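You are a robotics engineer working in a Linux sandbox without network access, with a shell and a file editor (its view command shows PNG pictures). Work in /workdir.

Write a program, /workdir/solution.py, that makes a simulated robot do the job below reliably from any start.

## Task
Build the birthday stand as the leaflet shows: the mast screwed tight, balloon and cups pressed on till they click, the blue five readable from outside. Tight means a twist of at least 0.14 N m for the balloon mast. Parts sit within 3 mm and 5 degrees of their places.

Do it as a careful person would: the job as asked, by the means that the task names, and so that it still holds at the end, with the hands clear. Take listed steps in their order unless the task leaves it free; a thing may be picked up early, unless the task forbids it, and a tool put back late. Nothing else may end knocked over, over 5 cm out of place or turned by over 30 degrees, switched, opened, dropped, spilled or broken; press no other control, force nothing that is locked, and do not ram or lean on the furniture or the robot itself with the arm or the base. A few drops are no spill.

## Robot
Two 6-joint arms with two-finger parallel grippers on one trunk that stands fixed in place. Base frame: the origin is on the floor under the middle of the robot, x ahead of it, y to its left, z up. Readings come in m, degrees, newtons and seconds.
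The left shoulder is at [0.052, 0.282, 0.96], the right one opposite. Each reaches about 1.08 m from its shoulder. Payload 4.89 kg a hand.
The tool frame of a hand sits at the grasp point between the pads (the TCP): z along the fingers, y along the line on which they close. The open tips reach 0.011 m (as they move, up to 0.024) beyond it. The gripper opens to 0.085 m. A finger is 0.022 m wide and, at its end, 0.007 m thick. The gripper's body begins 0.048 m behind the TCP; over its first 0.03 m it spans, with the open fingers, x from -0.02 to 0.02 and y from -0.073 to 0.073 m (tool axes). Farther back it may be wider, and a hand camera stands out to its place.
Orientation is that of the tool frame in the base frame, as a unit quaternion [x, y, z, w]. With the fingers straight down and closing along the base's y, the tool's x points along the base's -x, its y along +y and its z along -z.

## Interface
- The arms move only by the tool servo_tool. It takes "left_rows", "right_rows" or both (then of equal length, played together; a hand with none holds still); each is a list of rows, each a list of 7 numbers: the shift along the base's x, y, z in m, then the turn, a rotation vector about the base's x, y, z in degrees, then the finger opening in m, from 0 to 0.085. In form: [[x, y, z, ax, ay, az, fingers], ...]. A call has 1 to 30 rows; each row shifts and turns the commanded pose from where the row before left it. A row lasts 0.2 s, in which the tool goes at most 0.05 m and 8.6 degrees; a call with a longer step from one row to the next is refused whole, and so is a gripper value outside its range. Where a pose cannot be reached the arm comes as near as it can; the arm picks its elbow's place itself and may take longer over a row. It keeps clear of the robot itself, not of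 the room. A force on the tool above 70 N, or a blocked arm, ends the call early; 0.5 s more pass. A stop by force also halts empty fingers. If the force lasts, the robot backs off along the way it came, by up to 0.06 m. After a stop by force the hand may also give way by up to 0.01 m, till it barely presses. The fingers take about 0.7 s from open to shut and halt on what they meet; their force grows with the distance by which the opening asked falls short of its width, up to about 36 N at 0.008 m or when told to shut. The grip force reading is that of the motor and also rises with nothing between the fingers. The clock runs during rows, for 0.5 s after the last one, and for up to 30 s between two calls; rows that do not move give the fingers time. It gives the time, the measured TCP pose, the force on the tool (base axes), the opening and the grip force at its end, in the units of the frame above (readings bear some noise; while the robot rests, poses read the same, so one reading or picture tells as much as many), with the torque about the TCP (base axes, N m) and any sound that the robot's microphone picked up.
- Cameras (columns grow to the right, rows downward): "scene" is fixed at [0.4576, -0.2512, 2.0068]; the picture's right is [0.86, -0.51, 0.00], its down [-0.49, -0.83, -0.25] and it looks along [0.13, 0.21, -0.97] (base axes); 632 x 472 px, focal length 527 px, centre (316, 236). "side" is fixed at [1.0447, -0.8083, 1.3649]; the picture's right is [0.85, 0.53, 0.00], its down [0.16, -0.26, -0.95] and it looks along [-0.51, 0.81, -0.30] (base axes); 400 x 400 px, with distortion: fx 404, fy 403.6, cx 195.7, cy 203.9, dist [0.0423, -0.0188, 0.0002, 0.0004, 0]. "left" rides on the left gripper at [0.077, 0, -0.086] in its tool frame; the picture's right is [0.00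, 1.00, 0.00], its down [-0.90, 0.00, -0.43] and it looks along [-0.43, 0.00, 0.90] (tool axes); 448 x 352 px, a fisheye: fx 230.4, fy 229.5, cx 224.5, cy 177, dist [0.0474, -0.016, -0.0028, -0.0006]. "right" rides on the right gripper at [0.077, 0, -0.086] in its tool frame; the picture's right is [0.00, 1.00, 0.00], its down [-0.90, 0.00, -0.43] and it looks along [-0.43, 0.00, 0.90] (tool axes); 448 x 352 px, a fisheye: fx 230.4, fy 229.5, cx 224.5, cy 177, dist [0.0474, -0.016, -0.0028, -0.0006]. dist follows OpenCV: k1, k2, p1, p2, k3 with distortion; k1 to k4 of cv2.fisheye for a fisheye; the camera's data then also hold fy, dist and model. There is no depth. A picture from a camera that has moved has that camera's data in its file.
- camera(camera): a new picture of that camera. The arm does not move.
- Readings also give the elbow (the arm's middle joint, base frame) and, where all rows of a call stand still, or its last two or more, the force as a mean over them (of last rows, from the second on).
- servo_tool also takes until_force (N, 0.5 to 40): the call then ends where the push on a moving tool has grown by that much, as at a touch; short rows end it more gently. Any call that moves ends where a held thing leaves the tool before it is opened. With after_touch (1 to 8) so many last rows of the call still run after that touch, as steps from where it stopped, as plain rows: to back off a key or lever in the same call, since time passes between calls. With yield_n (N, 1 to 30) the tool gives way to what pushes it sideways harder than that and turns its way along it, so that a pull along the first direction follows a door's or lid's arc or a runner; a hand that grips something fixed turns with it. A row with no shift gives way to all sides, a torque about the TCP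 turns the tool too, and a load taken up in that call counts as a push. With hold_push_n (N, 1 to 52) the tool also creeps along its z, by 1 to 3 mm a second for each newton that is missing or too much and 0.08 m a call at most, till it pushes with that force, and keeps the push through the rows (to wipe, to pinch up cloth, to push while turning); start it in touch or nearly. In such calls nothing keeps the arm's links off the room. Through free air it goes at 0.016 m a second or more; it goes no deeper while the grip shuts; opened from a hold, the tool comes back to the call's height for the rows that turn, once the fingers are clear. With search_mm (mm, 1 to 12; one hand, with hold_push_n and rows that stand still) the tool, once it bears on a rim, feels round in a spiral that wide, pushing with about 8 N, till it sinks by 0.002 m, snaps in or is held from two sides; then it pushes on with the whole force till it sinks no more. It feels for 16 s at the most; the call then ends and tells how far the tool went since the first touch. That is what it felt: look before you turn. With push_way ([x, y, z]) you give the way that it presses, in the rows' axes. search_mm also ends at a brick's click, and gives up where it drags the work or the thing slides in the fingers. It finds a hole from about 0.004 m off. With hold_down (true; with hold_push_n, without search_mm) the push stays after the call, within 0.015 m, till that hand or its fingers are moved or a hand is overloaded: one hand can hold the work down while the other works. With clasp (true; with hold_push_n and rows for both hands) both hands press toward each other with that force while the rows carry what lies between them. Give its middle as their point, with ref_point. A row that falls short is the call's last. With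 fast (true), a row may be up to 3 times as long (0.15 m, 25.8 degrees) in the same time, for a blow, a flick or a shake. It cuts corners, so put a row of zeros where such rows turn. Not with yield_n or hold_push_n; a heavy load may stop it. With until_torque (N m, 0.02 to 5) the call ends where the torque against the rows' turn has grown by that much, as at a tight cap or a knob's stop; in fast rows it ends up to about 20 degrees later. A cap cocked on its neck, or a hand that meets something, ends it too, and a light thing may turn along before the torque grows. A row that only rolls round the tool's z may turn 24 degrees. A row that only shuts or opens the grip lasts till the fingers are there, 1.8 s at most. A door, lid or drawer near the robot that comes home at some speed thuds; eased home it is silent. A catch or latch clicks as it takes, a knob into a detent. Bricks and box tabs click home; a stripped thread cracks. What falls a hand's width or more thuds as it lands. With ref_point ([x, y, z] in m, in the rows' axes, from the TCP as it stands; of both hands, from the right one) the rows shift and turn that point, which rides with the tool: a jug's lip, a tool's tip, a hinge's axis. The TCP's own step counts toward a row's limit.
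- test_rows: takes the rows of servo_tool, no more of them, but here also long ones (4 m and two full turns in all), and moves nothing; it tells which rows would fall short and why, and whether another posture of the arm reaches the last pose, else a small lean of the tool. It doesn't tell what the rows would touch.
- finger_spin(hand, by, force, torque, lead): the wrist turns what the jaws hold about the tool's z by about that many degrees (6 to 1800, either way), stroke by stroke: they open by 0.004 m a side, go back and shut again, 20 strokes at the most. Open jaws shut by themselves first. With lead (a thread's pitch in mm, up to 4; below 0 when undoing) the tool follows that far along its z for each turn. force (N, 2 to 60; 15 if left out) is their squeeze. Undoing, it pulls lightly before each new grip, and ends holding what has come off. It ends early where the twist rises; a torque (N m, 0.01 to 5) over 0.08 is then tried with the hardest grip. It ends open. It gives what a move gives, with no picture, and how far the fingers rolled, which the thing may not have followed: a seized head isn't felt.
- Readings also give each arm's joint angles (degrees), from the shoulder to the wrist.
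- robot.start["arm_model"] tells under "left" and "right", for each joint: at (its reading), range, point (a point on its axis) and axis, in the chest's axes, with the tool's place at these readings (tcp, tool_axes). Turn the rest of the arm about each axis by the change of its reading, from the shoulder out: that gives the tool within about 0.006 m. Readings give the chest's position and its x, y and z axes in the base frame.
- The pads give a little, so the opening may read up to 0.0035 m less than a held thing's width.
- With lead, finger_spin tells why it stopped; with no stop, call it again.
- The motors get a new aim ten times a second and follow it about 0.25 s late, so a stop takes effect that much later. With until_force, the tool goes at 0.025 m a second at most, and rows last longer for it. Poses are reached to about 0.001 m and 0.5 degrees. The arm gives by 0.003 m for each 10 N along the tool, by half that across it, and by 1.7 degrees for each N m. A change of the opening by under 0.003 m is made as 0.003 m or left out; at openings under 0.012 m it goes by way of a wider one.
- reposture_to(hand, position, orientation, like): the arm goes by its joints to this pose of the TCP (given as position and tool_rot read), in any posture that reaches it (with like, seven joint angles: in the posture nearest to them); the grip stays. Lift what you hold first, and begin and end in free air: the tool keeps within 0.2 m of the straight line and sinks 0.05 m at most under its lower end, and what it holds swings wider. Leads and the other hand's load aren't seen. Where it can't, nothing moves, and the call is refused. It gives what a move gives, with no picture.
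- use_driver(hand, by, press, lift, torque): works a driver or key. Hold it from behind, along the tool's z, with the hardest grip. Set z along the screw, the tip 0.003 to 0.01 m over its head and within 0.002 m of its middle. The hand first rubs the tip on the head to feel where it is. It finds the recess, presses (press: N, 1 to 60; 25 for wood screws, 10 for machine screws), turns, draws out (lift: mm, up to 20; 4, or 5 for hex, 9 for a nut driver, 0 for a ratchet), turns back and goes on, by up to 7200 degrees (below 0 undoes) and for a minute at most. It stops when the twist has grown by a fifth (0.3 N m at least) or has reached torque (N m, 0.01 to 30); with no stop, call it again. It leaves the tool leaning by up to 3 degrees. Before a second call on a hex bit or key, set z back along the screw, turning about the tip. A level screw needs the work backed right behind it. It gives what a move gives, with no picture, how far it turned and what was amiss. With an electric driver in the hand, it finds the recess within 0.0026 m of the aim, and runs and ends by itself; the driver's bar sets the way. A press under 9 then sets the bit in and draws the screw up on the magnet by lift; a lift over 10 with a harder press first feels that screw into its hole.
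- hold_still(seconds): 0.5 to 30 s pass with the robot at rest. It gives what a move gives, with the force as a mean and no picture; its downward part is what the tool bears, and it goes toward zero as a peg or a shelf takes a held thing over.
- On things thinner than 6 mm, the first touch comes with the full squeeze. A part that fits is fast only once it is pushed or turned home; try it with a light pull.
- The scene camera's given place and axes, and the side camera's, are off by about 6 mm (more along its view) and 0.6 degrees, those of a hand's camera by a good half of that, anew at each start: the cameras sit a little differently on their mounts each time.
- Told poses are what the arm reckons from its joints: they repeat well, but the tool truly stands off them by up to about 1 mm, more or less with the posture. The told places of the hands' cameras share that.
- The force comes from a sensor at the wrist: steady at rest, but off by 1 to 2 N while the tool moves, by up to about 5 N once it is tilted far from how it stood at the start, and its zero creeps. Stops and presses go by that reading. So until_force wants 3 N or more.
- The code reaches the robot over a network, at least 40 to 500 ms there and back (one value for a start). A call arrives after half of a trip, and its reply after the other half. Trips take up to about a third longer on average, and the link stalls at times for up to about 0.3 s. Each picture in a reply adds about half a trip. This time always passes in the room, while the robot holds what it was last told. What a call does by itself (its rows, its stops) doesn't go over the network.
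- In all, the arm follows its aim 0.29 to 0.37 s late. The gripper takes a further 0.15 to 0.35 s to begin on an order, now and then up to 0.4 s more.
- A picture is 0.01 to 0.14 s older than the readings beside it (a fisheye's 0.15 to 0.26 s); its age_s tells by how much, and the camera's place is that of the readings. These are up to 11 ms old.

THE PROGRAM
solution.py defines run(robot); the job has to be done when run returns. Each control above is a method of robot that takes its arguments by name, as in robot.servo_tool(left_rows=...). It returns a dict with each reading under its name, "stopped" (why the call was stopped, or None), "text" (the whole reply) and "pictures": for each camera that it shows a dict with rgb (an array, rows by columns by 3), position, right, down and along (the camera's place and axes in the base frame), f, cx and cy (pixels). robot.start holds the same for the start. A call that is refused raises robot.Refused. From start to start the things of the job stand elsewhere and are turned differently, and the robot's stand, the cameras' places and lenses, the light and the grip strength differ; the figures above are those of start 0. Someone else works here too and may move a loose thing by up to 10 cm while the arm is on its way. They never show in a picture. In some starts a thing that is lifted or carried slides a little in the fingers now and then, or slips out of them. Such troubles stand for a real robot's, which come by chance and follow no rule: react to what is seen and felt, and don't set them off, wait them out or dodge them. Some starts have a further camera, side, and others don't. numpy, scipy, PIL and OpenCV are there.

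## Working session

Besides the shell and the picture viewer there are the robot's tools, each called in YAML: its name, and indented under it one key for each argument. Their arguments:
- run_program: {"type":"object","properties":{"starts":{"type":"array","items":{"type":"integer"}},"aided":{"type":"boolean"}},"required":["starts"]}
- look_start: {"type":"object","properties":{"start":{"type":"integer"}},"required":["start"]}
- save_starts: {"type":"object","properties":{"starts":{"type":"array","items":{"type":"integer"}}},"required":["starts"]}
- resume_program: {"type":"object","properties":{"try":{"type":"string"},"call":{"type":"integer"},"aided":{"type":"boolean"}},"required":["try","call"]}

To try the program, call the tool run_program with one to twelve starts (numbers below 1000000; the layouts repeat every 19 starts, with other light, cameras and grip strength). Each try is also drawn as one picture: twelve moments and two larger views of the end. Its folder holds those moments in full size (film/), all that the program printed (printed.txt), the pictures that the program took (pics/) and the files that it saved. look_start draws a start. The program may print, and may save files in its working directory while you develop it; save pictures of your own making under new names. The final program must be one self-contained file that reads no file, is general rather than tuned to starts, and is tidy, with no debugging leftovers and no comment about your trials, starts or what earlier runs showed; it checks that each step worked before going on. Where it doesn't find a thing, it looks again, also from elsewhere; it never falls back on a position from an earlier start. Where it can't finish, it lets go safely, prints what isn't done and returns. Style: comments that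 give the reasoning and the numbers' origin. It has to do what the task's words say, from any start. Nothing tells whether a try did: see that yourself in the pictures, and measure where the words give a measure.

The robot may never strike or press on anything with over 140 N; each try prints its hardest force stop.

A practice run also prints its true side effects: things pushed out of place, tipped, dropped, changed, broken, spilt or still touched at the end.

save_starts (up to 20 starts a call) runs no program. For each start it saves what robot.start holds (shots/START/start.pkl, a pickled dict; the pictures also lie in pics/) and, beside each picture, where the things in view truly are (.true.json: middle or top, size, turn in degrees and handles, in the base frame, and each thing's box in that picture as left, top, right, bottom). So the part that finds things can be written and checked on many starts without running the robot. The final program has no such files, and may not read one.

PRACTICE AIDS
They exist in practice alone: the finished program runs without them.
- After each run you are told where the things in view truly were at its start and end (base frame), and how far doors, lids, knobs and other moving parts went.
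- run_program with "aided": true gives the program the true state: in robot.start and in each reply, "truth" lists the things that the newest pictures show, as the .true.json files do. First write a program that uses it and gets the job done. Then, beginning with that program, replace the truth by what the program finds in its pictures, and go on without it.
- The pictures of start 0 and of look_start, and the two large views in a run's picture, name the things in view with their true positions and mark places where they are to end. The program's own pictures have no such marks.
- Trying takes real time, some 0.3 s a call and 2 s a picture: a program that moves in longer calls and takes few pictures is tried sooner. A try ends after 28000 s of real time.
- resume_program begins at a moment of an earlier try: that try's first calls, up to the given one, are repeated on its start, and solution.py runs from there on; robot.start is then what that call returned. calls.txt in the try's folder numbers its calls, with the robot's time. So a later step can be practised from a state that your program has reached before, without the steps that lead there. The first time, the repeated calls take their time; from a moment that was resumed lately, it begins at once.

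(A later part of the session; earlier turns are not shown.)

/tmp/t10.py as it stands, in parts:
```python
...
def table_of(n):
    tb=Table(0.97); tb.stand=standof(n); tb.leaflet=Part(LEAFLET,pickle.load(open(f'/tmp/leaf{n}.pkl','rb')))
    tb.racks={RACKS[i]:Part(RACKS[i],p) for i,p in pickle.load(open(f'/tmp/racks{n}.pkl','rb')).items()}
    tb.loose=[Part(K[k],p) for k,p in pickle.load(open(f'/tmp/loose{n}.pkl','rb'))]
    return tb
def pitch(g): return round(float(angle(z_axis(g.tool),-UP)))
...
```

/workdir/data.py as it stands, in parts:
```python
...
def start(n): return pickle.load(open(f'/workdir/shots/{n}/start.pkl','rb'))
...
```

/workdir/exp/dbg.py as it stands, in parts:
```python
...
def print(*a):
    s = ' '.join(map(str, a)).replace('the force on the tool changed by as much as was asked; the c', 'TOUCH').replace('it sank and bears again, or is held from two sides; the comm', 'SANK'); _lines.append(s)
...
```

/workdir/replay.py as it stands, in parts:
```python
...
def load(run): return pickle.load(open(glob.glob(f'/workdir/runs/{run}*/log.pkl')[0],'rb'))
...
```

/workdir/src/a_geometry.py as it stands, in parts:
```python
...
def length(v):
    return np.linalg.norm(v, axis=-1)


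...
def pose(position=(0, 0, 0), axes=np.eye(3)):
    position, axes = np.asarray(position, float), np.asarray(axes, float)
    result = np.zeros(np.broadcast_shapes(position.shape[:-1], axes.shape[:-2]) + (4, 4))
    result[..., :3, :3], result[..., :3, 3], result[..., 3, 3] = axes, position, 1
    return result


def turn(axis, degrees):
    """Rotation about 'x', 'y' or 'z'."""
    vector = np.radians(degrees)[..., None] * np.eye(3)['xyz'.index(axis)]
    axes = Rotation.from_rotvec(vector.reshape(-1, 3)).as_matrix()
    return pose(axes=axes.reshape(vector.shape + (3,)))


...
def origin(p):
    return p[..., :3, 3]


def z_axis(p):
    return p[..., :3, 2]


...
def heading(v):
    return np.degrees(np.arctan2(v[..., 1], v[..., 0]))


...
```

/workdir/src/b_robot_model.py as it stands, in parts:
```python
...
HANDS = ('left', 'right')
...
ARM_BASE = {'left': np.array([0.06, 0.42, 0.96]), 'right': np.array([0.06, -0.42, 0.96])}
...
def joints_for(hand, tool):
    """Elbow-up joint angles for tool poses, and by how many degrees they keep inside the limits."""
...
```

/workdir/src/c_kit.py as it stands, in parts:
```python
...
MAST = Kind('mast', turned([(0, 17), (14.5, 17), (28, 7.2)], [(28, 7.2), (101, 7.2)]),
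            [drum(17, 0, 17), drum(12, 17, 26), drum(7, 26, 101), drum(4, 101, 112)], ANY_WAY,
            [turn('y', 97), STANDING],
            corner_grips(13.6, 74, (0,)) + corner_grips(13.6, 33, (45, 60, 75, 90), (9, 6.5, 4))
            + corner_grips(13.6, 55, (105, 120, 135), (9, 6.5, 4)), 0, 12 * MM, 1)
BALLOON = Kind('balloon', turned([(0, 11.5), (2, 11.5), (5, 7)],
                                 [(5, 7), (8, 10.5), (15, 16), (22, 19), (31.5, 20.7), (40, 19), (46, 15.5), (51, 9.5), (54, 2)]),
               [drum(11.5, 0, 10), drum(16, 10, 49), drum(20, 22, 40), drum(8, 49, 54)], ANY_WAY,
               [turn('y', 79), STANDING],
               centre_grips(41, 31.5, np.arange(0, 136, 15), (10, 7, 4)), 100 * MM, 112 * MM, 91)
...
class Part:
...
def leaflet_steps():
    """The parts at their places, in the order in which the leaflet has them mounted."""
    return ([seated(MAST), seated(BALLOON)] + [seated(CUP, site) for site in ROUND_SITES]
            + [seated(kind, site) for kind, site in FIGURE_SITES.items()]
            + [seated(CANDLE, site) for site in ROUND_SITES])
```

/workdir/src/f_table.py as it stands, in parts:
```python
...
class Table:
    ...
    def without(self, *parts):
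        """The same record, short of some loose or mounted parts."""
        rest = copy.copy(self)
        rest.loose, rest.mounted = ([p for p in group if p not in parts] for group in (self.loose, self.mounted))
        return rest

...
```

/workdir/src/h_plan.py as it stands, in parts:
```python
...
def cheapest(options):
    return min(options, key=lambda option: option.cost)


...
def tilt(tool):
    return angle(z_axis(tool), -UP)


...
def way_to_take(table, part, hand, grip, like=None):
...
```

```bash
cd /workdir && cat src/i_eyes.py src/j_build.py
```

```text
# ---------------------------------------------------------------------------------------------
# Looking
# ---------------------------------------------------------------------------------------------

WORK_RADIUS = 0.55                          # parts are sought this far round the stand
CLOSE = 0.17                                # from this far a hand camera has about 1.4 pixels to the mm
# Roll and lean of the tool for calibrating: rolls show up a camera's sideways error, leans that along the tool.
CALIBRATION_TURNS = ((-110, -20), (-40, 20), (30, -20), (100, 20))


class Eyes:
    """Takes pictures and keeps the table's record, with the corrections found for each camera's told pose."""

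    def __init__(self, arms, table):
        self.arms, self.table = arms, table
        self.trim = dict.fromkeys(('scene', *HANDS), np.eye(4))

    def park(self, hands=HANDS):
        for hand in hands:
            self.arms.travel(hand, PARKED, self.table)

    def move(self, hand, tool):
        self.arms.travel(hand, joints_for(hand, tool)[0], self.table)

    def look(self, camera, middle):
        """A picture of the table round a point, with the robot's own arms marked as hiding it."""
        if camera in HANDS:
            self.arms.rest(camera)          # the arm is 0.37 s late and a picture up to 0.26 s old
        view = View(self.arms.robot.camera(camera=camera)['pictures'][camera], self.trim[camera])
        for hand in HANDS:
            if hand == camera:
                view.cover([b.at(self.arms.tool(hand)).skin(15 * MM) for b in gripper_blocks(self.arms.width(hand))[:-1]])
            else:
                view.cover([b.at(STANDING, 2 * MM if camera in HANDS else 10 * MM).corners() for b in self.arms.blocks(hand)])
        view.read_colours(np.r_[middle[:2], self.table.level])
        return view

    def look_from(self, hand, point, distance, likes=_AROUND @ DOWN, subject=None):
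        shape = Shape(hand, [self.arms.width(hand)], self.arms.load[hand])
        self.move(hand, viewpoint(self.table, shape, point, distance, likes, subject))
        return self.look(hand, point)

    def survey(self, wanted):
        """Brings the record up to date from the scene camera, with both arms out of its way."""
        table = self.table
        self.park()
        # Before the stand is known, the search takes in all that both arms can reach.
        middle, half = (np.array([0.65, 0, 0]), 0.35) if table.stand is None else (origin(table.stand), 0.13)
        view = self.look('scene', middle)
        # The hand cameras place the stand better than this one, so it is only sought when it has moved.
        if table.stand is None or table.fit_stand(view, table.stand)[1] < LEAST_FIT:
            stand = table.find_stand(view, middle, half)
            if stand is not None:
                table.stand = stand
            elif table.stand is None:
                raise Setback('the stand is not to be seen')
        table.find_leaflet(view)
        if table.leaflet is None:
            raise Setback('the leaflet is not to be seen')
        table.note(table.spot(view, wanted, origin(table.stand), WORK_RADIUS), wanted)
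        table.find_racks(view)

    def sweep(self, kind, wanted):
        """Goes over the table with the hand cameras until a part of the kind is seen."""
        for point in origin(self.table.stand) + np.r_[[[0, 0, 0]], circle(0.26, 8)]:
            hand = HANDS[int(point[1] < 0)]
            if self.table.leaflet.blocks()[0].distance(point) > 0.05:
                self.park([OTHER[hand]])
                try:
                    view = self.look_from(hand, point, 0.3)
                except Setback:
                    continue
                self.table.note(self.table.spot(view, wanted, point, 0.2), wanted)
                if any(part.kind is kind for part in self.table.loose):
                    return
        raise Setback(f'no {kind.name} is to be seen')

    def calibrate(self):
        """Finds the stand's true place and the errors of the hand cameras' mounts from views all round it."""
        table, shots = self.table, []
        for hand in HANDS:
            self.park([OTHER[hand]])
            outward = heading(origin(table.stand) - ARM_BASE[hand])
            for roll, lean in CALIBRATION_TURNS:
                like = turn('z', [outward + roll]) @ turn('y', lean) @ DOWN
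                view = self.look_from(hand, origin(table.stand), 0.26, like)
                stand = table.find_stand(view, origin(table.stand), 0.06, np.arange(-24, 25, 8) * MM)
                if stand is not None:
                    sites = np.array([origin(hole.pose) for hole in HOLES])
                    pixels = view.project(carry(stand, sites))
                    shots.append((hand, view, sites[view.open_at(pixels)], pixels[view.open_at(pixels)]))
        if any(sum(shot[0] == hand for shot in shots) < 3 for hand in HANDS):
            raise Setback('the hand cameras lost sight of the stand')

        def placed(x):
            return dict(zip(HANDS, map(nudge, (x[:6], x[6:12])))), table.stand @ nudge([*x[12:15], 0, 0, x[15]])

        def misses(x):
            trims, stand = placed(x)
            errors = [view.project(carry(view.pose @ inverse(view.told @ trims[hand]) @ stand, sites)) - pixels
                      for hand, view, sites, pixels in shots]
            return np.r_[np.concatenate(errors).ravel() / 0.4, x / sigmas]

        sigmas = np.array(([3.5 * MM] * 3 + [np.radians(0.4)] * 3) * 2 + [0.02] * 4)   # the mounts' stated scatter
        fit = least_squares(misses, np.zeros(16), x_scale=sigmas, loss='soft_l1')
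        if np.percentile(np.abs(fit.fun), 90) > 3:
            raise Setback('the views of the stand disagree')
        trims, stand = placed(fit.x)
        self.trim.update(trims)
        table.set_level(origin(stand)[2] - STAND_HEIGHT)
        table.stand = stand
        # The scene camera is then shifted so that it has the stand in the same place.
        self.park()
        view = self.look('scene', origin(stand))
        from_afar = table.find_stand(view, origin(stand), 0.04)
        if from_afar is None:
            raise Setback('the stand has been moved')
        self.trim['scene'] = inverse(view.told) @ pose(origin(stand - from_afar)) @ view.pose

    def refind_stand(self, hand):
        for distance in (0.24, 0.34):
            view = self.look_from(hand, origin(self.table.stand), distance)
            if self.arms.load[hand]:
                view.cover(self.arms.load[hand].pieces(self.arms.tool(hand)))
            stand = self.table.find_stand(view, origin(self.table.stand), 0.12)
            if stand is not None:
                self.table.stand = stand
                return
        raise Setback('the stand is not where it was')

    def confirm(self, view, part, wanted):
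        """Finds a part again in a close view, and gives it as seen there."""
        table = self.table
        table.loose.remove(part)
        found = table.spot(view, wanted, part.middle, 0.02 + part.kind.radius)
        table.note(found, wanted)
        found = [new for new in found if new.kind is part.kind and new in table.loose]
        if not found:
            table.phantoms.append(part)
            raise Setback(f'the {part.kind.name} is not where it was seen')
        return min(found, key=lambda new: length(new.middle - part.middle))

    def locate(self, views, part):
        """A loose part's pose from two close views, in the first of which it has been found."""
        table, kind = self.table, part.kind
        table.loose.remove(part)
        hiddens = [table.hidden(view, part.middle) for view in views]
        # It may lean, or rest on something else than was thought: the first view only fixes the
        # line of sight that it lies on, and the second says where along that line it is.
        sight = unit(part.middle - origin(views[0].pose))
        other = max((Part(kind, pose(d * sight) @ part.pose) for d in np.arange(-30, 31, 2) * MM),
                    key=lambda guess: overlap(views[1], guess, hiddens[1]))
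        fit = likelier(settle(views, part, hiddens, pose(part.middle), [2 * MM, 2 * MM, 0.5 * MM, 0.5, 0.5, 8]),
                       settle(views, other, hiddens, pose(other.middle), [2 * MM, 2 * MM, 2 * MM, 7, 7, 8]))
        if fit.score < LEAST_FIT or overlap(views[1], fit, hiddens[1]) < LEAST_OVERLAP:
            raise Setback(f'the two views of the {kind.name} disagree')
        table.loose.append(fit)
        return fit

    def measure_load(self, hand, views):
        """Finds how the load sits between the pads, which leave it free to slide and pivot along them."""
        load, tool = self.arms.load[hand], self.arms.tool(hand)
        part, hiddens = Part(load.kind, tool @ load.pose), [view.hidden for view in views]
        about = tool @ pose((0, 0, fingertip(self.arms.width(hand)) - 6 * MM))
        wobble = 2 if load.kind is BALLOON else 0.3         # flat pads square up all but a ball
        fit = likelier(settle(views, part, hiddens, about, [1.2 * MM, 0.3 * MM, 0.7 * MM, wobble, 1, wobble], 6),
                       settle(views, part, hiddens, about, [4 * MM, 0.3 * MM, 4 * MM, wobble, 6, wobble], 20))
        if fit.score > LEAST_FIT:
            self.arms.load[hand] = Part(load.kind, inverse(tool) @ fit.pose)
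        for view in views:
            view.cover(self.arms.load[hand].pieces(tool))

    def seen_home(self, view, goal):
        """Whether a picture shows a part at its place rather than higher up, askew or not at all."""
        self.table.track_stand(view, carry(self.table.stand, goal.middle))
        home = Part(goal.kind, self.table.stand @ goal.pose)
        hiddens = [self.table.without(goal).hidden(view, home.middle)]
        fit = likelier(settle([view], home, hiddens, home.pose, [0.6 * MM, 0.6 * MM, 0.4 * MM, 1, 1, 1], 4),
                       settle([view], home, hiddens, home.pose, [0.6 * MM, 0.6 * MM, 5 * MM, 3, 3, 2], 14))
        return (fit.score > LEAST_FIT and length(fit.middle - home.middle) < 3 * MM
                and angle(z_axis(fit.pose), UP) < 5)


# ---------------------------------------------------------------------------------------------
# Building
# ---------------------------------------------------------------------------------------------

TABLE_GUESS = 0.96                          # the arms' own mounting height, until the table is measured
TOUCH = 4                                   # N; the force reading wanders by 1 to 2 N while the tool moves
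PRESSES = {CUP: (30, 40), BALLOON: (13, 20)}    # N; cups click at 14 to 22 N, the balloon at about 7
STIFFNESS = 2500                            # N/m, of arm and servo together when pressing down
THREAD_PITCH = 1.25                         # mm, the usual one for an 8 mm stud
# N m for each turn and a half; the mast is home after three and a half. All are over the 0.14 asked
# for, and the last allow for a weak grip: at full strength the pads slip at a little over 0.2.
TWISTS = (0.2, 0.2, 0.2, 0.18, 0.16)
DOWNWARD = [0, 0, -1]
ATTEMPTS = 8                                # for any one step


class Builder:
    def __init__(self, robot):
        self.arms, self.table = Arms(robot), Table(TABLE_GUESS)
        self.eyes = Eyes(self.arms, self.table)
        self.steps = leaflet_steps()

    def undone(self):
        return [goal for goal in self.steps if goal not in self.table.mounted]

    def wanted(self):
        return collections.Counter(goal.kind for goal in self.undone())

    def holder(self):
        return next((hand for hand in HANDS if self.arms.load[hand]), None)

    def persist(self, action, *arguments):
        for _ in range(ATTEMPTS):
            try:
                return action(*arguments)
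            except Setback as setback:
                print(f'Trying again: {setback}.')
                self.check_loads()
        raise Setback('too many attempts have failed')

    def check_loads(self):
        """Forgets a load that is no longer between the fingers."""
        for hand in HANDS:
            if self.arms.load[hand]:
                self.arms.rest(hand)
                if self.arms.width(hand) < 4 * MM:
                    self.arms.load[hand] = None

    def get_bearings(self):
        self.eyes.survey(self.wanted())
        self.eyes.calibrate()

    # Taking a part

    def choose(self, goal):
        """The loose part that is easiest to bring to a place, and the way to take it."""
        self.eyes.survey(self.wanted())
        if not any(part.kind is goal.kind for part in self.table.loose):
            self.eyes.sweep(goal.kind, self.wanted())
        plans = [(part, plan_taking(self.table, part, goal)) for part in self.table.loose if part.kind is goal.kind]
        return min(plans, key=lambda plan: min(plan[1].cost, 99) + 4 * (1 - plan[0].score))

    def take(self, goal):
        arms, eyes, table = self.arms, self.eyes, self.table
        part, way = self.choose(goal)
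        hand = way.hand if way.cost < np.inf else HANDS[int(part.middle[1] < 0)]
        eyes.park([OTHER[hand]])
        # The first look is along the line on which the fingers will close, across the second.
        across = np.arange(0, 360, 30) if way.tool is None else heading(way.tool[:3, 1]) + np.array([0, 180])
        arms.set_fingers(hand, 0.085)
        views = [eyes.look_from(hand, part.middle, CLOSE, turn('z', across) @ turn('y', -15) @ DOWN, part)]
        part = eyes.confirm(views[0], part, self.wanted())
        way = self.feasible(plan_taking(table, part, goal, [hand]), f'take the {part.kind.name}')
        arms.set_fingers(hand, way.opening)
        eyes.move(hand, backed(way.tool, BACK_OFF))
        views.append(eyes.look(hand, part.middle))
        part = eyes.locate(views, part)
        way = self.feasible(way_to_take(table, part, hand, way.grip, way.tool), f'take the {part.kind.name}')
        table.loose.remove(part)
        self.grasp(way, part)
        table.emptied.append(part.middle)
        upright = part.pose[2, 2] > 0.9     # then it may stand in a hole, and comes out along its axis
        if not arms.shift(hand, LIFT * (z_axis(part.pose) if upright else UP), 8 * MM):
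            raise Setback(f'lifting the {part.kind.name} was stopped: {arms.reading["stopped"]}')
        return hand

    @staticmethod
    def feasible(way, deed):
        if way.cost == np.inf:
            raise Setback(f'no clear way to {deed}')
        return way

    def grasp(self, way, part):
        """Goes straight in, shuts, and checks by the width that the part is held as planned."""
        arms, hand = self.arms, way.hand
        arms.set_fingers(hand, way.opening)
        arms.line(hand, backed(way.tool, BACK_OFF - 10 * MM))
        arms.line(hand, way.tool, 5 * MM, until_force=TOUCH + 2)
        if length(origin(arms.tool(hand)) - origin(way.tool)) < 3 * MM:
            arms.set_fingers(hand, 0.0)
            if abs(arms.width(hand) - way.grip.width) < 3 * MM:
                arms.load[hand] = Part(part.kind, inverse(arms.tool(hand)) @ way.tool @ inverse(way.grip.tool))
                return
            arms.set_fingers(hand, way.opening)
        arms.line(hand, backed(way.tool, BACK_OFF))
        raise Setback(f'the grip on the {part.kind.name} missed')

    def let_go(self, hand):
        """Opens a little and draws back along the fingers."""
        self.arms.load[hand] = None
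        self.arms.set_fingers(hand, self.arms.width(hand) + RELEASE)
        self.arms.line(hand, backed(self.arms.tool(hand), BACK_OFF), 12 * MM)

    def put_down(self, hand):
        way = way_to_put_down(self.table, hand, self.arms.load[hand], self.arms.width(hand))
        if way.cost < np.inf:
            self.eyes.move(hand, raised(way.tool, LIFT))
        self.arms.shift(hand, -0.3 * UP, 3 * MM, until_force=TOUCH)
        self.let_go(hand)

    def hand_over(self, giver, goal):
        arms, eyes = self.arms, self.eyes
        meeting = plan_hand_over(self.table, goal, giver, arms.load[giver], arms.width(giver))
        if meeting is None:
            self.put_down(giver)
            raise Setback(f'the {goal.kind.name} has to be taken anew')
        give, take = meeting
        before = give.tool @ arms.load[giver].pose
        eyes.move(giver, give.tool)
        arms.set_fingers(take.hand, take.opening)
        eyes.move(take.hand, backed(take.tool, BACK_OFF))
        eyes.measure_load(giver, [eyes.look(hand, origin(self.table.stand)) for hand in HANDS])
        part = Part(goal.kind, arms.tool(giver) @ arms.load[giver].pose)
        take.tool = part.pose @ inverse(before) @ take.tool
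        self.grasp(take, part)
        self.let_go(giver)
        return take.hand

    # Setting it home

    def aim(self, hand, goal):
        """Hovers by the seat and measures part and stand in one picture; gives the tool's pose at home."""
        arms, eyes, table = self.arms, self.eyes, self.table
        way, refound = way_to_place(table, goal, hand, arms.load[hand].pose, arms.width(hand)), False
        for _ in range(4):
            before = self.feasible(way, f'place the {goal.kind.name}').tool
            eyes.move(hand, hovering(before, goal.kind))
            seat = origin(table.stand @ goal.pose)
            view = eyes.look(hand, origin(table.stand))
            eyes.measure_load(hand, [view])
            trusted = table.track_stand(view, seat) or refound
            if not trusted:
                eyes.refind_stand(hand)
                refound = True
            way = way_to_place(table, goal, hand, arms.load[hand].pose, arms.width(hand), before)
            if trusted and way.cost < np.inf and length(origin(way.tool - before)) < 5 * MM:
                return way.tool
        raise Setback(f'the {goal.kind.name} and its seat do not keep still')

    def push(self, hand, force, **options):
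        """Presses straight down with a force, then takes the push off again."""
        arms = self.arms
        arms.rest(hand, 4, hold_push_n=force, push_way=DOWNWARD, **options)
        for _ in range(5):
            excess = arms.force(hand)[2] - arms.unloaded
            if excess < 2.5:
                break
            arms.play(hand, [[0, 0, excess / STIFFNESS, 0, 0, 0]])

    def touch_down(self, hand, tool):
        """Comes straight down to a pose, or to where something is met on the way."""
        self.arms.unloaded = self.arms.force(hand)[2]       # the reading's zero depends on how the tool is turned
        self.arms.line(hand, raised(tool, -3 * MM), 2 * MM, until_force=TOUCH)

    def insert(self, hand, kind, home):
        """Lowers the load into its seat, feeling for it if need be; tells whether it went home."""
        arms, depth = self.arms, kind.entry - kind.seat

        def short():
            return origin(arms.tool(hand) - home)[2]

        arms.line(hand, raised(home, depth + HOVER / 2))
        arms.line(hand, raised(home, depth + 4 * MM), 8 * MM)
        arms.heard.clear()
        self.touch_down(hand, home)
        if depth - 2 * MM > short() > (6 if kind is MAST else 2) * MM:     # in, but held up by friction
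            self.push(hand, 8)
        if short() > depth - 4.5 * MM:                                      # on the rim
            self.push(hand, 8, search_mm=4)
        if short() > depth - 4 * MM:
            arms.shift(hand, HOVER * UP)
            raise Setback(f'the {kind.name} did not find its seat')
        if kind is MAST:
            return self.screw(hand)
        for force in PRESSES.get(kind, ()):
            if not arms.clicked():
                self.push(hand, force)
        return arms.clicked() if kind in PRESSES else short() < 2 * MM

    def press_home(self, hand, goal):
        """Presses on a part with the shut fingertips; tells whether it clicked or is down at its height."""
        way = self.feasible(way_to_press(self.table, goal, hand), f'press on the {goal.kind.name}')
        self.arms.set_fingers(hand, 0.0)
        self.eyes.move(hand, raised(way.tool, LIFT))
        self.touch_down(hand, way.tool)
        self.push(hand, PRESSES.get(goal.kind, [8])[-1])
        home = self.arms.clicked() or origin(self.arms.tool(hand) - way.tool)[2] < 1.2 * MM
        self.arms.line(hand, raised(way.tool, BACK_OFF))
        return home

    def screw(self, hand):
        """Spins the mast down; tells whether the twist at the wrist then reached one of those asked for."""
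        for twist in TWISTS:
            reply = self.arms.call('finger_spin', hand=hand, by=540, force=15, torque=twist, lead=THREAD_PITCH)
            self.arms.order[hand] = self.arms.width(hand)
            if 'torque asked for' in (reply['stopped'] or ''):
                return True
        return False

    def mount(self, goal):
        arms, table, kind = self.arms, self.table, goal.kind
        hand = self.holder() or self.take(goal)
        if way_to_place(table, goal, hand, arms.load[hand].pose, arms.width(hand)).cost == np.inf:
            hand = self.hand_over(hand, goal)
        self.eyes.park([OTHER[hand]])
        done = self.insert(hand, kind, self.aim(hand, goal))
        self.let_go(hand)
        table.mounted.append(goal)
        seen = self.eyes.seen_home(self.eyes.look(hand, origin(table.stand)), goal)
        if not done and kind is not MAST:
            done = self.press_home(hand, goal)
        print('MOUNTED', kind.name, done, seen)
        if not done:
            table.mounted.remove(goal)
            raise Setback(f'the {kind.name} is not home')

    def build(self):
        self.persist(self.get_bearings)
        while self.undone():
            self.persist(self.mount, self.undone()[0])


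def run(robot):
    builder = Builder(robot)
    try:
        builder.build()
    except Setback as setback:
        print(f'Giving up: {setback}.')
    if builder.holder():
        builder.put_down(builder.holder())
    builder.eyes.park()
    print('Not done:', [goal.kind.name for goal in builder.undone()])
```

```bash
cd /workdir && cat exp/dbg.py replay.py /tmp/t11.py ed.py fake.py; cat /tmp/t10.py; ls runs
```

```text
# ---- development harness (not part of the program) ----
import pickle as _pk, time as _tm, traceback as _tb
np.set_printoptions(precision=4, suppress=True, linewidth=160)
_LOG = []
_KINDS = {k.name: k for k in (MAST, BALLOON, CUP, CANDLE, STAR, HEART, FIVE)}
_NM = {'birthday stand': 'stand', 'birthday candle': 'candle', 'wooden five': 'five', 'wooden heart': 'heart', 'wooden star': 'star', 'candle cup': 'cup', 'balloon mast': 'mast', 'wooden balloon': 'balloon'}
class _Spy:
    def __init__(s, robot):
        s.r, s.start, s.Refused, s.n, s.truth, s.npic, s.t = robot, robot.start, robot.Refused, 0, [], 0, 0
    def __getattr__(s, name):
        def f(**k):
            r = getattr(s.r, name)(**k); s.n += 1
            if name == 'camera':
                s.truth = r.get('truth', []); s.pic = r['pictures'][k['camera']]
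            else:
                s.t = r['t']; h = k.get('hand') or ('left' if 'left_rows' in k else 'right')
                opts = {a: b for a, b in k.items() if not a.endswith('rows') and a != 'push_way'}
                if opts or r['stopped'] or r.get('heard'):
                    print(f'   #{s.n} t{r["t"]:.0f} {h[0]} {opts} p{np.array(r[h + "_position"])} F{r[h + "_force"]} w{r[h + "_gripper_width"]}', r.get('heard', ''), (r['stopped'] or '').split(': ', 1)[-1][:60], r.get('fingers rolled', ''))
            return r
        return f
def _P(p): return None if p is None else (p.kind.name, p.pose.copy(), p.score)
def _state(e):
    t = e.table
    return dict(level=t.level, stand=None if t.stand is None else t.stand.copy(), leaflet=_P(t.leaflet), racks={RACKS.index(k): v.pose for k, v in t.racks.items()},
                loose=[_P(p) for p in t.loose], mounted=[_P(p) for p in t.mounted], trim=dict(e.trim), reading={k: v for k, v in e.arms.reading.items() if k not in ('pictures', 'text', 'truth')},
                load={h: _P(p) for h, p in e.arms.load.items()})
def _near(spy, part):
    c = [t for t in spy.truth if _NM.get(t['name']) == part.kind.name]
    if not c: return ''
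    mid = carry(part.pose, (part.kind.skin.min(0) + part.kind.skin.max(0)) / 2 * [0, 0, 1])
    t = min(c, key=lambda t: length(np.array(t['centre']) - mid))
    return f"err {np.round((mid - t['centre']) * 1000, 1)} tilt {angle(z_axis(part.pose), UP):.1f}/{t.get('tilt', 0)} yaw {heading(part.pose[:3, 0]):.0f}/{t['yaw']}"
def _wrap(cls, name, after):
    old = getattr(cls, name)
    def new(self, *a, **k):
        e = self if cls is Eyes else self.eyes
        enc = lambda x: ('view', x.index) if isinstance(x, View) else ('part', _P(x)) if isinstance(x, Part) else [enc(y) for y in x] if isinstance(x, list) else None if isinstance(x, (dict, Kind, Option)) else x
        rec = dict(what=name, n=e.arms.robot.n, state=_state(e), args=[enc(x) for x in a]); _LOG.append(rec)
        r = old(self, *a, **k); rec['ok'] = True
        after(self, r, rec, e.arms.robot, *a); return r
    setattr(cls, name, new)
def _look(e, v, rec, spy, *a):
    v.index = len(_LOG) - 1; rec.update(pic=spy.pic, truth=spy.truth)
def _stand_err(e, spy):
    t = [t for t in spy.truth if 'stand' in t['name']]
    return f"stand {np.round((origin(e.table.stand)[:2] - t[0]['centre'][:2]) * 1000, 1)} {heading(e.table.stand[:3, 0]) - t[0]['yaw']:.1f}" if t else ''
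_wrap(Eyes, 'look', _look)
_wrap(Eyes, 'survey', lambda e, r, rec, spy, *a: print(f'#{spy.n} t{spy.t:.0f} survey', ' '.join(f'{p.kind.name[:3]}{p.score * 100:.0f}' for p in e.table.loose), len(e.table.racks), _stand_err(e, spy)))
_wrap(Eyes, 'calibrate', lambda e, r, rec, spy: print('calibrated', e.table.level, _stand_err(e, spy), {h: np.round(origin(t) * 1000, 1) for h, t in e.trim.items()}))
_wrap(Eyes, 'confirm', lambda e, r, rec, spy, *a: print(f' #{spy.n} confirm {r.kind.name} {r.score:.2f}', _near(spy, r)))
_wrap(Eyes, 'locate', lambda e, r, rec, spy, *a: print(f' #{spy.n} locate {r.score:.2f}', _near(spy, r)))
def _ml(e, r, rec, spy, hand, *a):
    p = Part(e.arms.load[hand].kind, e.arms.tool(hand) @ e.arms.load[hand].pose); d = inverse(rec['state']['load'][hand][1]) @ e.arms.load[hand].pose
    print(f' #{spy.n} in {hand} moved {np.round(origin(d) * 1000, 1)} {swing(d, STANDING):.1f}', _near(spy, p))
_wrap(Eyes, 'measure_load', _ml)
_wrap(Eyes, 'seen_home', lambda e, r, rec, spy, v, g: print(f' #{spy.n} seen_home {r}', _near(spy, Part(g.kind, e.table.stand @ g.pose)), _stand_err(e, spy)))
_wrap(Builder, 'aim', lambda b, r, rec, spy, *a: print(f' #{spy.n} aimed tilt {tilt(r):.0f}', _stand_err(b.eyes, spy)))
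_run = run
_print, _lines = print, []
def print(*a):
    s = ' '.join(map(str, a)).replace('the force on the tool changed by as much as was asked; the c', 'TOUCH').replace('it sank and bears again, or is held from two sides; the comm', 'SANK'); _lines.append(s)
def run(robot):
    t0 = _tm.time()
    try:
        _run(_Spy(robot))
    except Exception:
        _print(_tb.format_exc()[-700:])
    _pk.dump(_LOG, open('log.pkl', 'wb')); open('dbg.txt', 'w').write('\n'.join(_lines) + '\n')
    _print(sum(s.startswith('Trying') for s in _lines), 'retries;', _lines[-1][:150], '; real', round(_tm.time() - t0))
from data import *
KINDS={k.name:k for k in (MAST,BALLOON,CUP,CANDLE,STAR,HEART,FIVE,LEAFLET)}
def P(p): return None if p is None else Part(KINDS[p[0]],p[1].copy(),p[2])
class Stub:
    Refused=Exception
    def __init__(s,reading,pic=None): s.start=reading; s.pic=pic
    def camera(s,camera): return dict(pictures={camera:s.pic})
    def servo_tool(s,**k): return dict(s.start,stopped=None)
def eyes_at(rec):
    st=rec['state']; a=Arms(Stub(st['reading'],rec.get('pic'))); t=Table(st['level']); t.stand=st['stand']; t.leaflet=P(st['leaflet'])
    t.racks={RACKS[i]:Part(RACKS[i],p) for i,p in st['racks'].items()}; t.loose=[P(p) for p in st['loose']]; t.mounted=[P(p) for p in st['mounted']]
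    a.load={h:P(p) for h,p in st['load'].items()}; e=Eyes(a,t); e.trim=dict(st['trim']); return e
def load(run): return pickle.load(open(glob.glob(f'/workdir/runs/{run}*/log.pkl')[0],'rb'))
def view_of(L,i):
    v=eyes_at(L[i]).look(*L[i]['args'][:2]); v.truth=L[i]['truth']; return v
def args_of(L,rec,e):
    def dec(x):
        if isinstance(x,list): return [dec(y) for y in x]
        if isinstance(x,tuple) and x[0]=='view': return view_of(L,x[1])
        if isinstance(x,tuple) and x[0]=='part':
            p=P(x[1]); return next((q for q in e.table.loose+e.table.mounted if q.kind is p.kind and np.allclose(q.pose,p.pose)),p)
        return collections.Counter(g.kind for g in leaflet_steps())-collections.Counter(g.kind for g in e.table.mounted) if x is None else x
    return [dec(x) for x in rec['args']]
def panel(v,part,size=300,name=None,grow=1.4):
    half=grow*part.kind.radius*v.scale(part.middle); a=crop(v,part.middle,half,size,[part])
    import copy; w=copy.copy(v); w.rgb=evid(v,[name or part.kind.name])[...,::-1].astype(np.float32); return [a,crop(w,part.middle,half,size,[part])]
def truth_err(v,part):
    c=[t for t in v.truth if NAMES.get(t['name'])==part.kind.name]
    if not c: return None
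    mid=carry(part.pose,(part.kind.skin.min(0)+part.kind.skin.max(0))/2*[0,0,1]); t=min(c,key=lambda t:length(np.array(t['centre'])-mid))
    return (mid-t['centre'])*1000,float(angle(z_axis(part.pose),UP))-t['tilt'],(float(heading(part.pose[:3,0]))-t['yaw']+180)%360-180
import sys,time; sys.path[:0]=['/workdir']
from replay import *
import lib
L=load(sys.argv[1]); ims=[]; show=[int(x) for x in sys.argv[2:]]
G=Eyes.locate.__globals__; fits=[]; old=G['settle']
def spy(*a,**k): r=old(*a,**k); fits.append(r); return r
G['settle']=spy
for r in L:
    if r['what'] not in('measure_load','seen_home','locate'): continue
    e=eyes_at(r); a=args_of(L,r,e); fits.clear(); t=time.time()
    try: res=getattr(e,r['what'])(*a)
    except Setback as s: res='SETBACK'
    vs=a[1] if r['what']=='measure_load' else a[0] if r['what']=='locate' else [a[0]]
    p=res if isinstance(res,Part) else max(fits,key=lambda f:f.score); er=truth_err(vs[-1],p)
    print(r['n'],r['what'],p.kind.name,'%.2f'%p.score,'' if isinstance(res,Part) or res is None else res,er and (np.round(er[0],1),round(er[1],1),round(er[2])),'%.1fs'%(time.time()-t))
    if r['n'] in show:
        for v in vs: ims+=panel(v,p,250)[:1]
if ims: mont(ims,6,1)
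import os
def sub(f,a,b):
    f=f if os.path.exists(f) else [os.path.join('/workdir/src',x) for x in sorted(os.listdir('/workdir/src')) if x.startswith(f+'_')][0]
    s=open(f).read(); assert s.count(a)==1,(f,a[:60],s.count(a)); open(f,'w').write(s.replace(a,b))
def between(f,a,b,new):
    f=f if os.path.exists(f) else [os.path.join('/workdir/src',x) for x in sorted(os.listdir('/workdir/src')) if x.startswith(f+'_')][0]
    s=open(f).read(); assert s.count(a)==1,(f,a[:60],s.count(a)); i=s.index(a); j=len(s) if b is None else s.index(b,i+1); open(f,'w').write(s[:i]+new+s[j:])
"""Kinematic stand-in with flat-shaded pictures, for dry runs: python3 fake.py START"""
import sys,pickle,time
exec(compile(open('/workdir/solution.py').read(),'solution.py','exec'))
import json,glob
K={k.name:k for k in (MAST,BALLOON,CUP,CANDLE,STAR,HEART,FIVE)}
COL=dict(mast=(235,225,200),balloon=(130,60,150),cup=(215,160,30),candle=(215,120,90),star=(220,180,30),heart=(190,40,30),five=(50,90,170))
class Fake:
    class Refused(Exception): pass
    def __init__(s,n):
        s.start=pickle.load(open(f'/workdir/shots/{n}/start.pkl','rb')); s.r=dict(s.start); s.t=0
        t=[t for f in glob.glob(f'/workdir/shots/{n}/pics/*.true.json') for t in json.load(open(f))['things'] if 'stand' in t['name']][0]
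        s.stand=pose(np.r_[t['centre'][:2],0.996])@turn('z',t['yaw']); s.leaf=pickle.load(open(f'/tmp/leaf{n}.pkl','rb'))
        s.racks=[Part(RACKS[i],p) for i,p in pickle.load(open(f'/tmp/racks{n}.pkl','rb')).items()]
        s.parts=[Part(K[k],p) for k,p in pickle.load(open(f'/tmp/loose{n}.pkl','rb'))]; s.held={}; s.hook=lambda *a:None
    def tool(s,h): return pose(s.r[h+'_position'],Rotation.from_quat(s.r[h+'_tool_rot']).as_matrix())
    def camera(s,camera):
        p=dict(s.start['pictures'][camera])
        if camera!='scene':
            c=s.tool(camera)@HAND_CAMERA; p.update(position=origin(c),right=c[:3,0],down=c[:3,1],along=c[:3,2])
        v=View(p); im=np.zeros(v.size+(3,),np.uint8); im[:]=(190,145,90)
        def fill(pts,col):
            if ((pts-origin(v.pose))@z_axis(v.pose)>0.02).all(): cv2.fillConvexPoly(im,cv2.convexHull((v.project(pts)*16).astype(np.int32)),col,cv2.LINE_AA,4)
        for r in s.racks: fill(r.pieces()[0],(120,75,50))
        fill(carry(s.stand,circle(0.115,60)),(160,120,72))
        for h in HOLES: fill(h.pieces(s.stand)[0],(60,40,25))
        L=s.leaf@turn('x',60); fill(carry(s.leaf,LEAFLET.pieces[0]),(235,225,205))
        for x in np.arange(-0.18,0.19,0.03):
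            for y in np.arange(0.03,0.29,0.03): fill(carry(L,circle(0.004,6)+[x,y,0]),(40,40,40))
        for q in sorted(s.parts,key=lambda q:-length(q.middle-origin(v.pose))):
            for pc in q.pieces(): fill(pc,COL[q.kind.name])
        p['rgb']=im; return dict(pictures={camera:p})
    def floor(s,q):
        if q.pose[2,2]>0.9 and length((origin(q.pose)-origin(s.stand))[:2])<0.11: return 0.996+q.kind.seat
        return origin(q.pose)[2]-q.kind.lowest(q.pose)+0.969
    def finger_spin(s,hand,**k):
        s.held.pop(hand,0); s.r=dict(s.r,stopped='the twist at the wrist rose to the torque asked for'); s.r[hand+'_gripper_width']=0.0212; return s.r
    def servo_tool(s,**k):
        s.r=dict(s.r,stopped=None,heard='snap' if k.get('hold_push_n',0)>20 else '')
        for h in HANDS:
            for row in k.get(h+'_rows',[]):
                assert np.linalg.norm(row[:3])<=0.05 and np.linalg.norm(row[3:6])<=8.6 and 0<=row[6]<=0.085,row
                s.r[h+'_position']=np.array(s.r[h+'_position'])+row[:3]
                s.r[h+'_tool_rot']=(Rotation.from_rotvec(row[3:6],degrees=True)*Rotation.from_quat(s.r[h+'_tool_rot'])).as_quat()
                s.r[h+'_joint angles']=list(joints_for(h,s.tool(h))[0]); s.t+=0.2; T=s.tool(h)
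                if row[6]>0: s.held.pop(h,0)
                elif h not in s.held and s.r[h+'_gripper_width']>0:
                    for q in s.parts:
                        if min(b.distance(carry(T,[0,0,0.02])) for b in q.blocks())<0.004: s.held[h]=(q,inverse(T)@q.pose,min(q.kind.grips,key=lambda g:abs(angle(z_axis(g.tool),UP)-angle(z_axis(T),z_axis(q.pose)))).width)
                s.r[h+'_gripper_width']=s.held[h][2] if h in s.held else row[6]
                if h in s.held:
                    q=s.held[h][0]; q.pose=T@s.held[h][1]; d=s.floor(q)-origin(q.pose)[2]
                    if d>0 and 'until_force' in k: q.pose=pose(d*UP)@q.pose; s.r[h+'_position']=s.r[h+'_position']+d*UP; s.r['stopped']='force'; break
        s.t+=0.7; s.r['t']=s.t; s.hook(s,k)
        return s.r
if __name__=='__main__':
    import os; os.chdir('/tmp'); run(Fake(int(sys.argv[1])))
import sys,time; sys.path[:0]=['/workdir']
from data import *
K={k.name:k for k in (MAST,BALLOON,CUP,CANDLE,STAR,HEART,FIVE)}
def table_of(n):
    tb=Table(0.97); tb.stand=standof(n); tb.leaflet=Part(LEAFLET,pickle.load(open(f'/tmp/leaf{n}.pkl','rb')))
    tb.racks={RACKS[i]:Part(RACKS[i],p) for i,p in pickle.load(open(f'/tmp/racks{n}.pkl','rb')).items()}
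    tb.loose=[Part(K[k],p) for k,p in pickle.load(open(f'/tmp/loose{n}.pkl','rb'))]
    return tb
def pitch(g): return round(float(angle(z_axis(g.tool),-UP)))
if __name__=='__main__':
  for n in map(int,sys.argv[1:]):
    tb=table_of(n); out=[]
    for goal in leaflet_steps():
        t=time.time(); c=[(plan_taking(tb,p,goal),p) for p in tb.loose if p.kind is goal.kind]
        if c:
            w,p=min(c,key=lambda x:x[0].cost)
            out.append('%s %s%.1f p%s t%s %.0fs'%(goal.kind.name[:3],w.hand[0],w.cost,w.grip and pitch(w.grip),w.tool is not None and round(float(tilt(w.tool))),time.time()-t)); tb.loose.remove(p)
        tb.mounted.append(goal)
    print(n,' | '.join(out),flush=True)
002_start18
003_start0
004_start0
005_start0
006_start0
007_start0
008_start0
009_start0
010_start0
011_start0
011_start1
011_start10
011_start11
011_start2
011_start3
011_start4
011_start5
011_start6
011_start7
011_start8
011_start9
014_start0
015_start0
016_start0
017_start0
```

```bash
cd /workdir && cat > /tmp/t12.py <<'E'
import sys; sys.path[:0]=['/workdir','/tmp']
from t10 import *
for n in range(19):
    tb=table_of(n); s=''
    for p in tb.loose:
        if p.kind in (MAST,BALLOON):
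            d=[(length((p.middle-ARM_BASE[h])[:2]),h) for h in HANDS]; r,h=min(d)
            s+=' %s r%.2f rel%4.0f'%(p.kind.name[:3],r,(heading(z_axis(p.pose))-heading(p.middle-ARM_BASE[h])+180)%360-180)
    print(n,np.round(origin(tb.stand)[:2],2),s,'max other %.2f'%max(min(length((p.middle-ARM_BASE[h])[:2]) for h in HANDS) for p in tb.loose if p.kind not in (MAST,BALLOON)))
E
python3 /tmp/t12.py; grep -v "until_force': 6" runs/017_start0/dbg.txt | cut -c1-150 | head -60
```

```text
0 [0.69 0.02]  mas r0.84 rel-119 bal r0.88 rel-157 max other 0.74
1 [ 0.61 -0.05]  mas r0.89 rel -63 bal r0.96 rel -22 max other 0.80
2 [ 0.64 -0.01]  mas r0.89 rel  59 bal r0.83 rel -82 max other 0.83
3 [ 0.61 -0.03]  mas r0.79 rel-173 bal r0.91 rel  78 max other 0.86
4 [ 0.65 -0.03]  mas r0.73 rel  69 bal r0.90 rel 107 max other 0.77
5 [0.69 0.05]  mas r1.03 rel-124 bal r0.91 rel  38 max other 0.85
6 [ 0.64 -0.03]  mas r0.94 rel 116 bal r0.87 rel -87 max other 0.77
7 [ 0.7  -0.04]  mas r0.89 rel 152 bal r0.88 rel 150 max other 0.92
8 [ 0.62 -0.05]  mas r0.70 rel 131 bal r0.88 rel 101 max other 0.88
9 [ 0.64 -0.04]  mas r0.75 rel-139 bal r0.89 rel  45 max other 0.87
10 [ 0.64 -0.03]  mas r0.83 rel-128 bal r0.86 rel -62 max other 0.74
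11 [ 0.62 -0.05]  mas r0.85 rel -77 bal r0.81 rel -85 max other 0.80
12 [0.67 0.02]  mas r0.90 rel  72 bal r0.91 rel -73 max other 0.86
13 [ 0.64 -0.03]  mas r0.89 rel -73 bal r0.79 rel -46 max other 0.81
14 [0.69 0.04]  mas r0.84 rel -60 bal r0.97 rel-179 max other 0.72
15 [ 0.6  -0.05]  mas r0.83 rel -83 bal r0.80 rel 119 max other 0.76
16 [ 0.64 -0.03]  mas r0.89 rel  66 bal r0.80 rel -56 max other 0.91
17 [ 0.64 -0.03]  mas r0.88 rel -73 bal r0.87 rel  27 max other 0.75
18 [ 0.58 -0.16]  mas r0.84 rel -93 bal r0.79 rel  89 max other 0.75
#3 t4 survey mas82 bal86 cup89 cup87 cup82 cup76 cup75 sta56 hea77 fiv79 can67 can65 can63 can62 can60 2 stand [-2.2  5.9] -0.3
calibrated 0.9694707066503732 stand [-0.   0.9] 0.1 {'scene': array([ 4.9, -0.1,  0. ]), 'left': array([ 1.7,  1.3, -0.4]), 'right': array([ 2.6,  0.1
#35 t62 survey mas82 bal87 cup92 cup87 cup81 cup76 cup74 sta59 hea77 fiv79 can65 can63 can63 can62 can59 2 stand [-0.   0.9] 0.1
 #40 confirm mast 0.52 err [ 1.3  0.5 -0.1] tilt 97.0/97 yaw 79/-50.0
 #45 locate 0.73 err [-0.3  0.9 -0. ] tilt 96.6/97 yaw 76/-50.0
 #58 in right moved [-0.2  0.4  1. ] 0.6 err [-0.4  0.5 -0.3] tilt 50.3/50 yaw 89/-106.0
 #69 in left moved [-0.3 -0.6 -0.1] 0.3 err [ 0.4  1.2 -0.3] tilt 0.2/1 yaw -17/123.0
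 #69 aimed tilt 0 stand [0.6 1. ] 0.2
   #72 t132 l {'until_force': 4} p[0.691  0.0174 1.0984] F[0.1, 0.5, 0.7] w0.0136  TOUCH 
   #73 t171 l {'hand': 'left', 'by': 540, 'force': 15, 'torque': 0.2, 'lead': 1.25} p[0.6909 0.0174 1.0971] F[-0.1, 0.5, 0.2] w0.0212   540.0
   #74 t218 l {'hand': 'left', 'by': 540, 'force': 15, 'torque': 0.2, 'lead': 1.25} p[0.6906 0.0173 1.0959] F[0.1, 0.3, 0.0] w0.0212  the twist at the
 #78 seen_home True err [ 0.8  1.2 -0.5] tilt 0.0/0 yaw 43/114.0 stand [0.8 1.2] 0.2
MOUNTED mast True True
#81 t227 survey bal88 cup90 cup87 cup79 cup76 cup73 sta57 hea78 fiv79 can64 can63 can62 can62 can60 2 stand [0.8 1.2] 0.2
 #86 confirm balloon 0.81 err [-2.4  0.4  1.1] tilt 79.0/79 yaw -132/-43.0
 #91 locate 0.76 err [-1.9 -0.3  0.6] tilt 78.8/79 yaw -132/-43.0
 #100 in right moved [-1.5  1.5 -1.4] 3.2 err [-2.3 -0.4  0. ] tilt 3.1/1 yaw 13/102.0
 #100 aimed tilt 45 stand [0.1 0.6] 0.0
   #103 t269 r {'until_force': 4} p[0.683  0.0146 1.1511] F[-0.4, -0.9, -0.6] w0.0407  TOUCH 
   #104 t274 r {'hold_push_n': 8, 'search_mm': 4} p[0.6815 0.0127 1.139 ] F[-0.4, -1.7, -0.9] w0.0407 snap SANK 
 #108 seen_home True err [ 0.8  1.1 -0.5] tilt 0.0/0 yaw 43/117.0 stand [0.8 1.1] 0.1
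MOUNTED balloon True True
#111 t284 survey cup90 cup87 cup80 cup76 cup73 sta58 hea78 fiv79 can65 can63 can62 can62 can59 2 stand [0.8 1.1] 0.1
 #116 confirm cup 0.79 err [ 0.8  1.  -0.3] tilt 0.0/0 yaw 0/149.0
 #120 locate 0.74 err [-0.4  1.8  0.1] tilt 0.2/0 yaw 1/149.0
 #130 in left moved [1.5 0.1 0.2] 0.0 err [1.9 1.4 0.1] tilt 0.2/1 yaw 16/-57.0
 #130 aimed tilt 0 stand [1.5 1. ] 0.1
   #133 t324 l {'until_force': 4} p[0.7352 0.0971 1.0375] F[0.6, 0.8, 0.7] w0.0189  TOUCH 
   #134 t333 l {'hold_push_n': 8, 'search_mm': 4} p[0.7351 0.0965 1.0291] F[-0.6, -0.8, 1.6] w0.0189  SANK 
   #135 t334 l {'hold_push_n': 30} p[0.735  0.0967 1.0229] F[-3.4, 1.2, 22.9] w0.0189 snap  
 #142 seen_home True err [ 1.   1.  -1.3] tilt 0.0/1 yaw 151/-56.0 stand [1.1 0.7] -0.2
MOUNTED cup True True
#145 t347 survey cup87 cup78 cup76 cup74 sta56 hea77 fiv79 can64 can63 can62 can61 can60 2 stand [1.1 0.7] -0.2
 #151 confirm cup 0.70 err [-0.8  1.2 -0.3] tilt 0.0/0 yaw 0/155.0
 #156 locate 0.67 err [-1.6  1.1  0.4] tilt 0.1/0 yaw 4/155.0
 #166 in right moved [ 0.3 -0.3 -0.2] 0.0 err [-1.8 -0.1 -0.3] tilt 0.3/1 yaw 178/-149.0
 #166 aimed tilt 0 stand [-1.3  0.7] 0.2
   #169 t388 r {'until_force': 4} p[0.6258 0.0841 1.0382] F[0.9, -1.5, 1.0] w0.0189  TOUCH 
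   #170 t391 r {'hold_push_n': 8, 'search_mm': 4} p[0.6254 0.0834 1.0298] F[2.0, -0.9, 0.6] w0.0189  SANK 
   #171 t392 r {'hold_push_n': 30} p[0.6255 0.0833 1.0222] F[-0.7, -2.6, 20.5] w0.0189 snap  
 #177 seen_home True err [-1.4  0.5 -0.3] tilt 0.0/0 yaw -137/-148.0 stand [-1.2  0.6] 0.4
MOUNTED cup True True
#180 t406 survey cup81 cup76 cup74 sta58 hea78 fiv79 can65 can64 can63 can60 can60 2 stand [-1.2  0.6] 0.4
 #185 confirm cup 0.78 err [ 0.8  2.6 -0.3] tilt 0.0/0 yaw 0/125.0
 #190 locate 0.60 err [0.9 1.7 0.6] tilt 0.1/0 yaw 2/125.0
 #200 in left moved [ 0.7 -0.2 -3.3] 0.4 err [-0.4  0.1 -3.2] tilt 0.1/0 yaw -109/13.0
 #200 aimed tilt 0 stand [0.3 2.2] 0.1
   #203 t447 l {'until_force': 4} p[ 0.6073 -0.0201  1.0403] F[-0.1, 0.5, 1.3] w0.0196  TOUCH 
   #204 t448 l {'hold_push_n': 8} p[ 0.6072 -0.0202  1.0402] F[-0.6, 1.3, 8.8] w0.0196   
   #206 t456 l {'hold_push_n': 8, 'search_mm': 4} p[ 0.6058 -0.0251  1.0343] F[0.4, 0.2, 1.3] w0.0196  SANK 
   #207 t458 l {'hold_push_n': 30} p[ 0.6058 -0.0251  1.0296] F[-2.4, 1.7, 24.6] w0.0196   
   #210 t461 l {'hold_push_n': 40} p[ 0.6058 -0.0256  1.0286] F[-3.9, 2.4, 35.9] w0.0196   
 #217 seen_home False err [ 0.9  2.5 -7.3] tilt 0.0/7 yaw -65/10.0 stand [0. 2.] 0.4
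   #222 t479 l {'until_force': 4} p[ 0.6064 -0.0211  1.0446] F[0.5, 0.8, 1.6] w0.0  TOUCH 
   #223 t480 l {'hold_push_n': 40} p[ 0.607  -0.0191  1.0372] F[-1.3, 8.9, 26.6] w0.0 snap  
MOUNTED cup True False
#230 t490 survey cup76 cup73 sta57 hea78 fiv80 can65 can64 can62 can62 can60 2 stand [0. 2.] 0.4
 #235 confirm cup 0.76 err [ 0.6  0.7 -0.3] tilt 0.0/0 yaw 0/2.0
 #240 locate 0.67 err [1.  1.5 0.3] tilt 0.1/0 yaw 3/2.0
 #250 in left moved [-1.  -0.4 -0.6] 0.0 err [-0.   1.2 -1. ] tilt 0.3/0 yaw -127/-158.0
```

```bash
cd /workdir && cat > /tmp/t13.py <<'E'
import sys; sys.path[:0]=['/workdir','/tmp']
from t10 import *
tb=table_of(5); p=[p for p in tb.loose if p.kind is MAST][0]; goal=leaflet_steps()[0]
print(np.round(p.middle,3),heading(z_axis(p.pose)))
for skew in range(-60,61,15):
    q=Part(MAST,pose(p.middle)@turn('z',skew)@pose(-p.middle)@p.pose); t2=tb.without(p)
    ws=[way_to_take(t2,q,h,g) for h in HANDS for g in MAST.grips]; w=cheapest(ws)
    print(skew,w.hand,'%.1f'%w.cost,w.grip and pitch(w.grip),w.tool is not None and round(float(tilt(w.tool))), w.tool is not None and np.round(joints_for(w.hand,w.tool)[0]))
print(tb.leaflet.middle)
E
python3 /tmp/t13.py; python3 - <<'E'
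import pickle
s=pickle.load(open('/workdir/shots/5/start.pkl','rb'))
print([j['range'] for j in s['arm_model']['left']['joints']] if 'joints' in s['arm_model']['left'] else s['arm_model']['left'].keys())
E
```

```text
[ 1.007 -0.025  0.983] -100.99493214516453
-60 right 5.6 60 37 [ 14.  67.  21. 125.  87.  -4.]
-45 right 2.1 60 40 [ 16.  65.  26. 131.  91. 158.]
-30 right 2.1 60 40 [ 13.  64.  28. 131.  80. 144.]
-15 right 2.3 60 40 [ 10.  66.  23. 124.  69. 130.]
0 left inf None False False
15 left inf None False False
30 left inf None False False
45 left 3.5 135 46 [ 16.  64.  33. 143.  82. 129.]
60 left 2.6 135 40 [ 16.  67.  23. 130.  85. -30.]
[0.901 0.274 1.1  ]
dict_keys(['at', 'range', 'point', 'axis', 'slides', 'tcp', 'tool_axes'])
```

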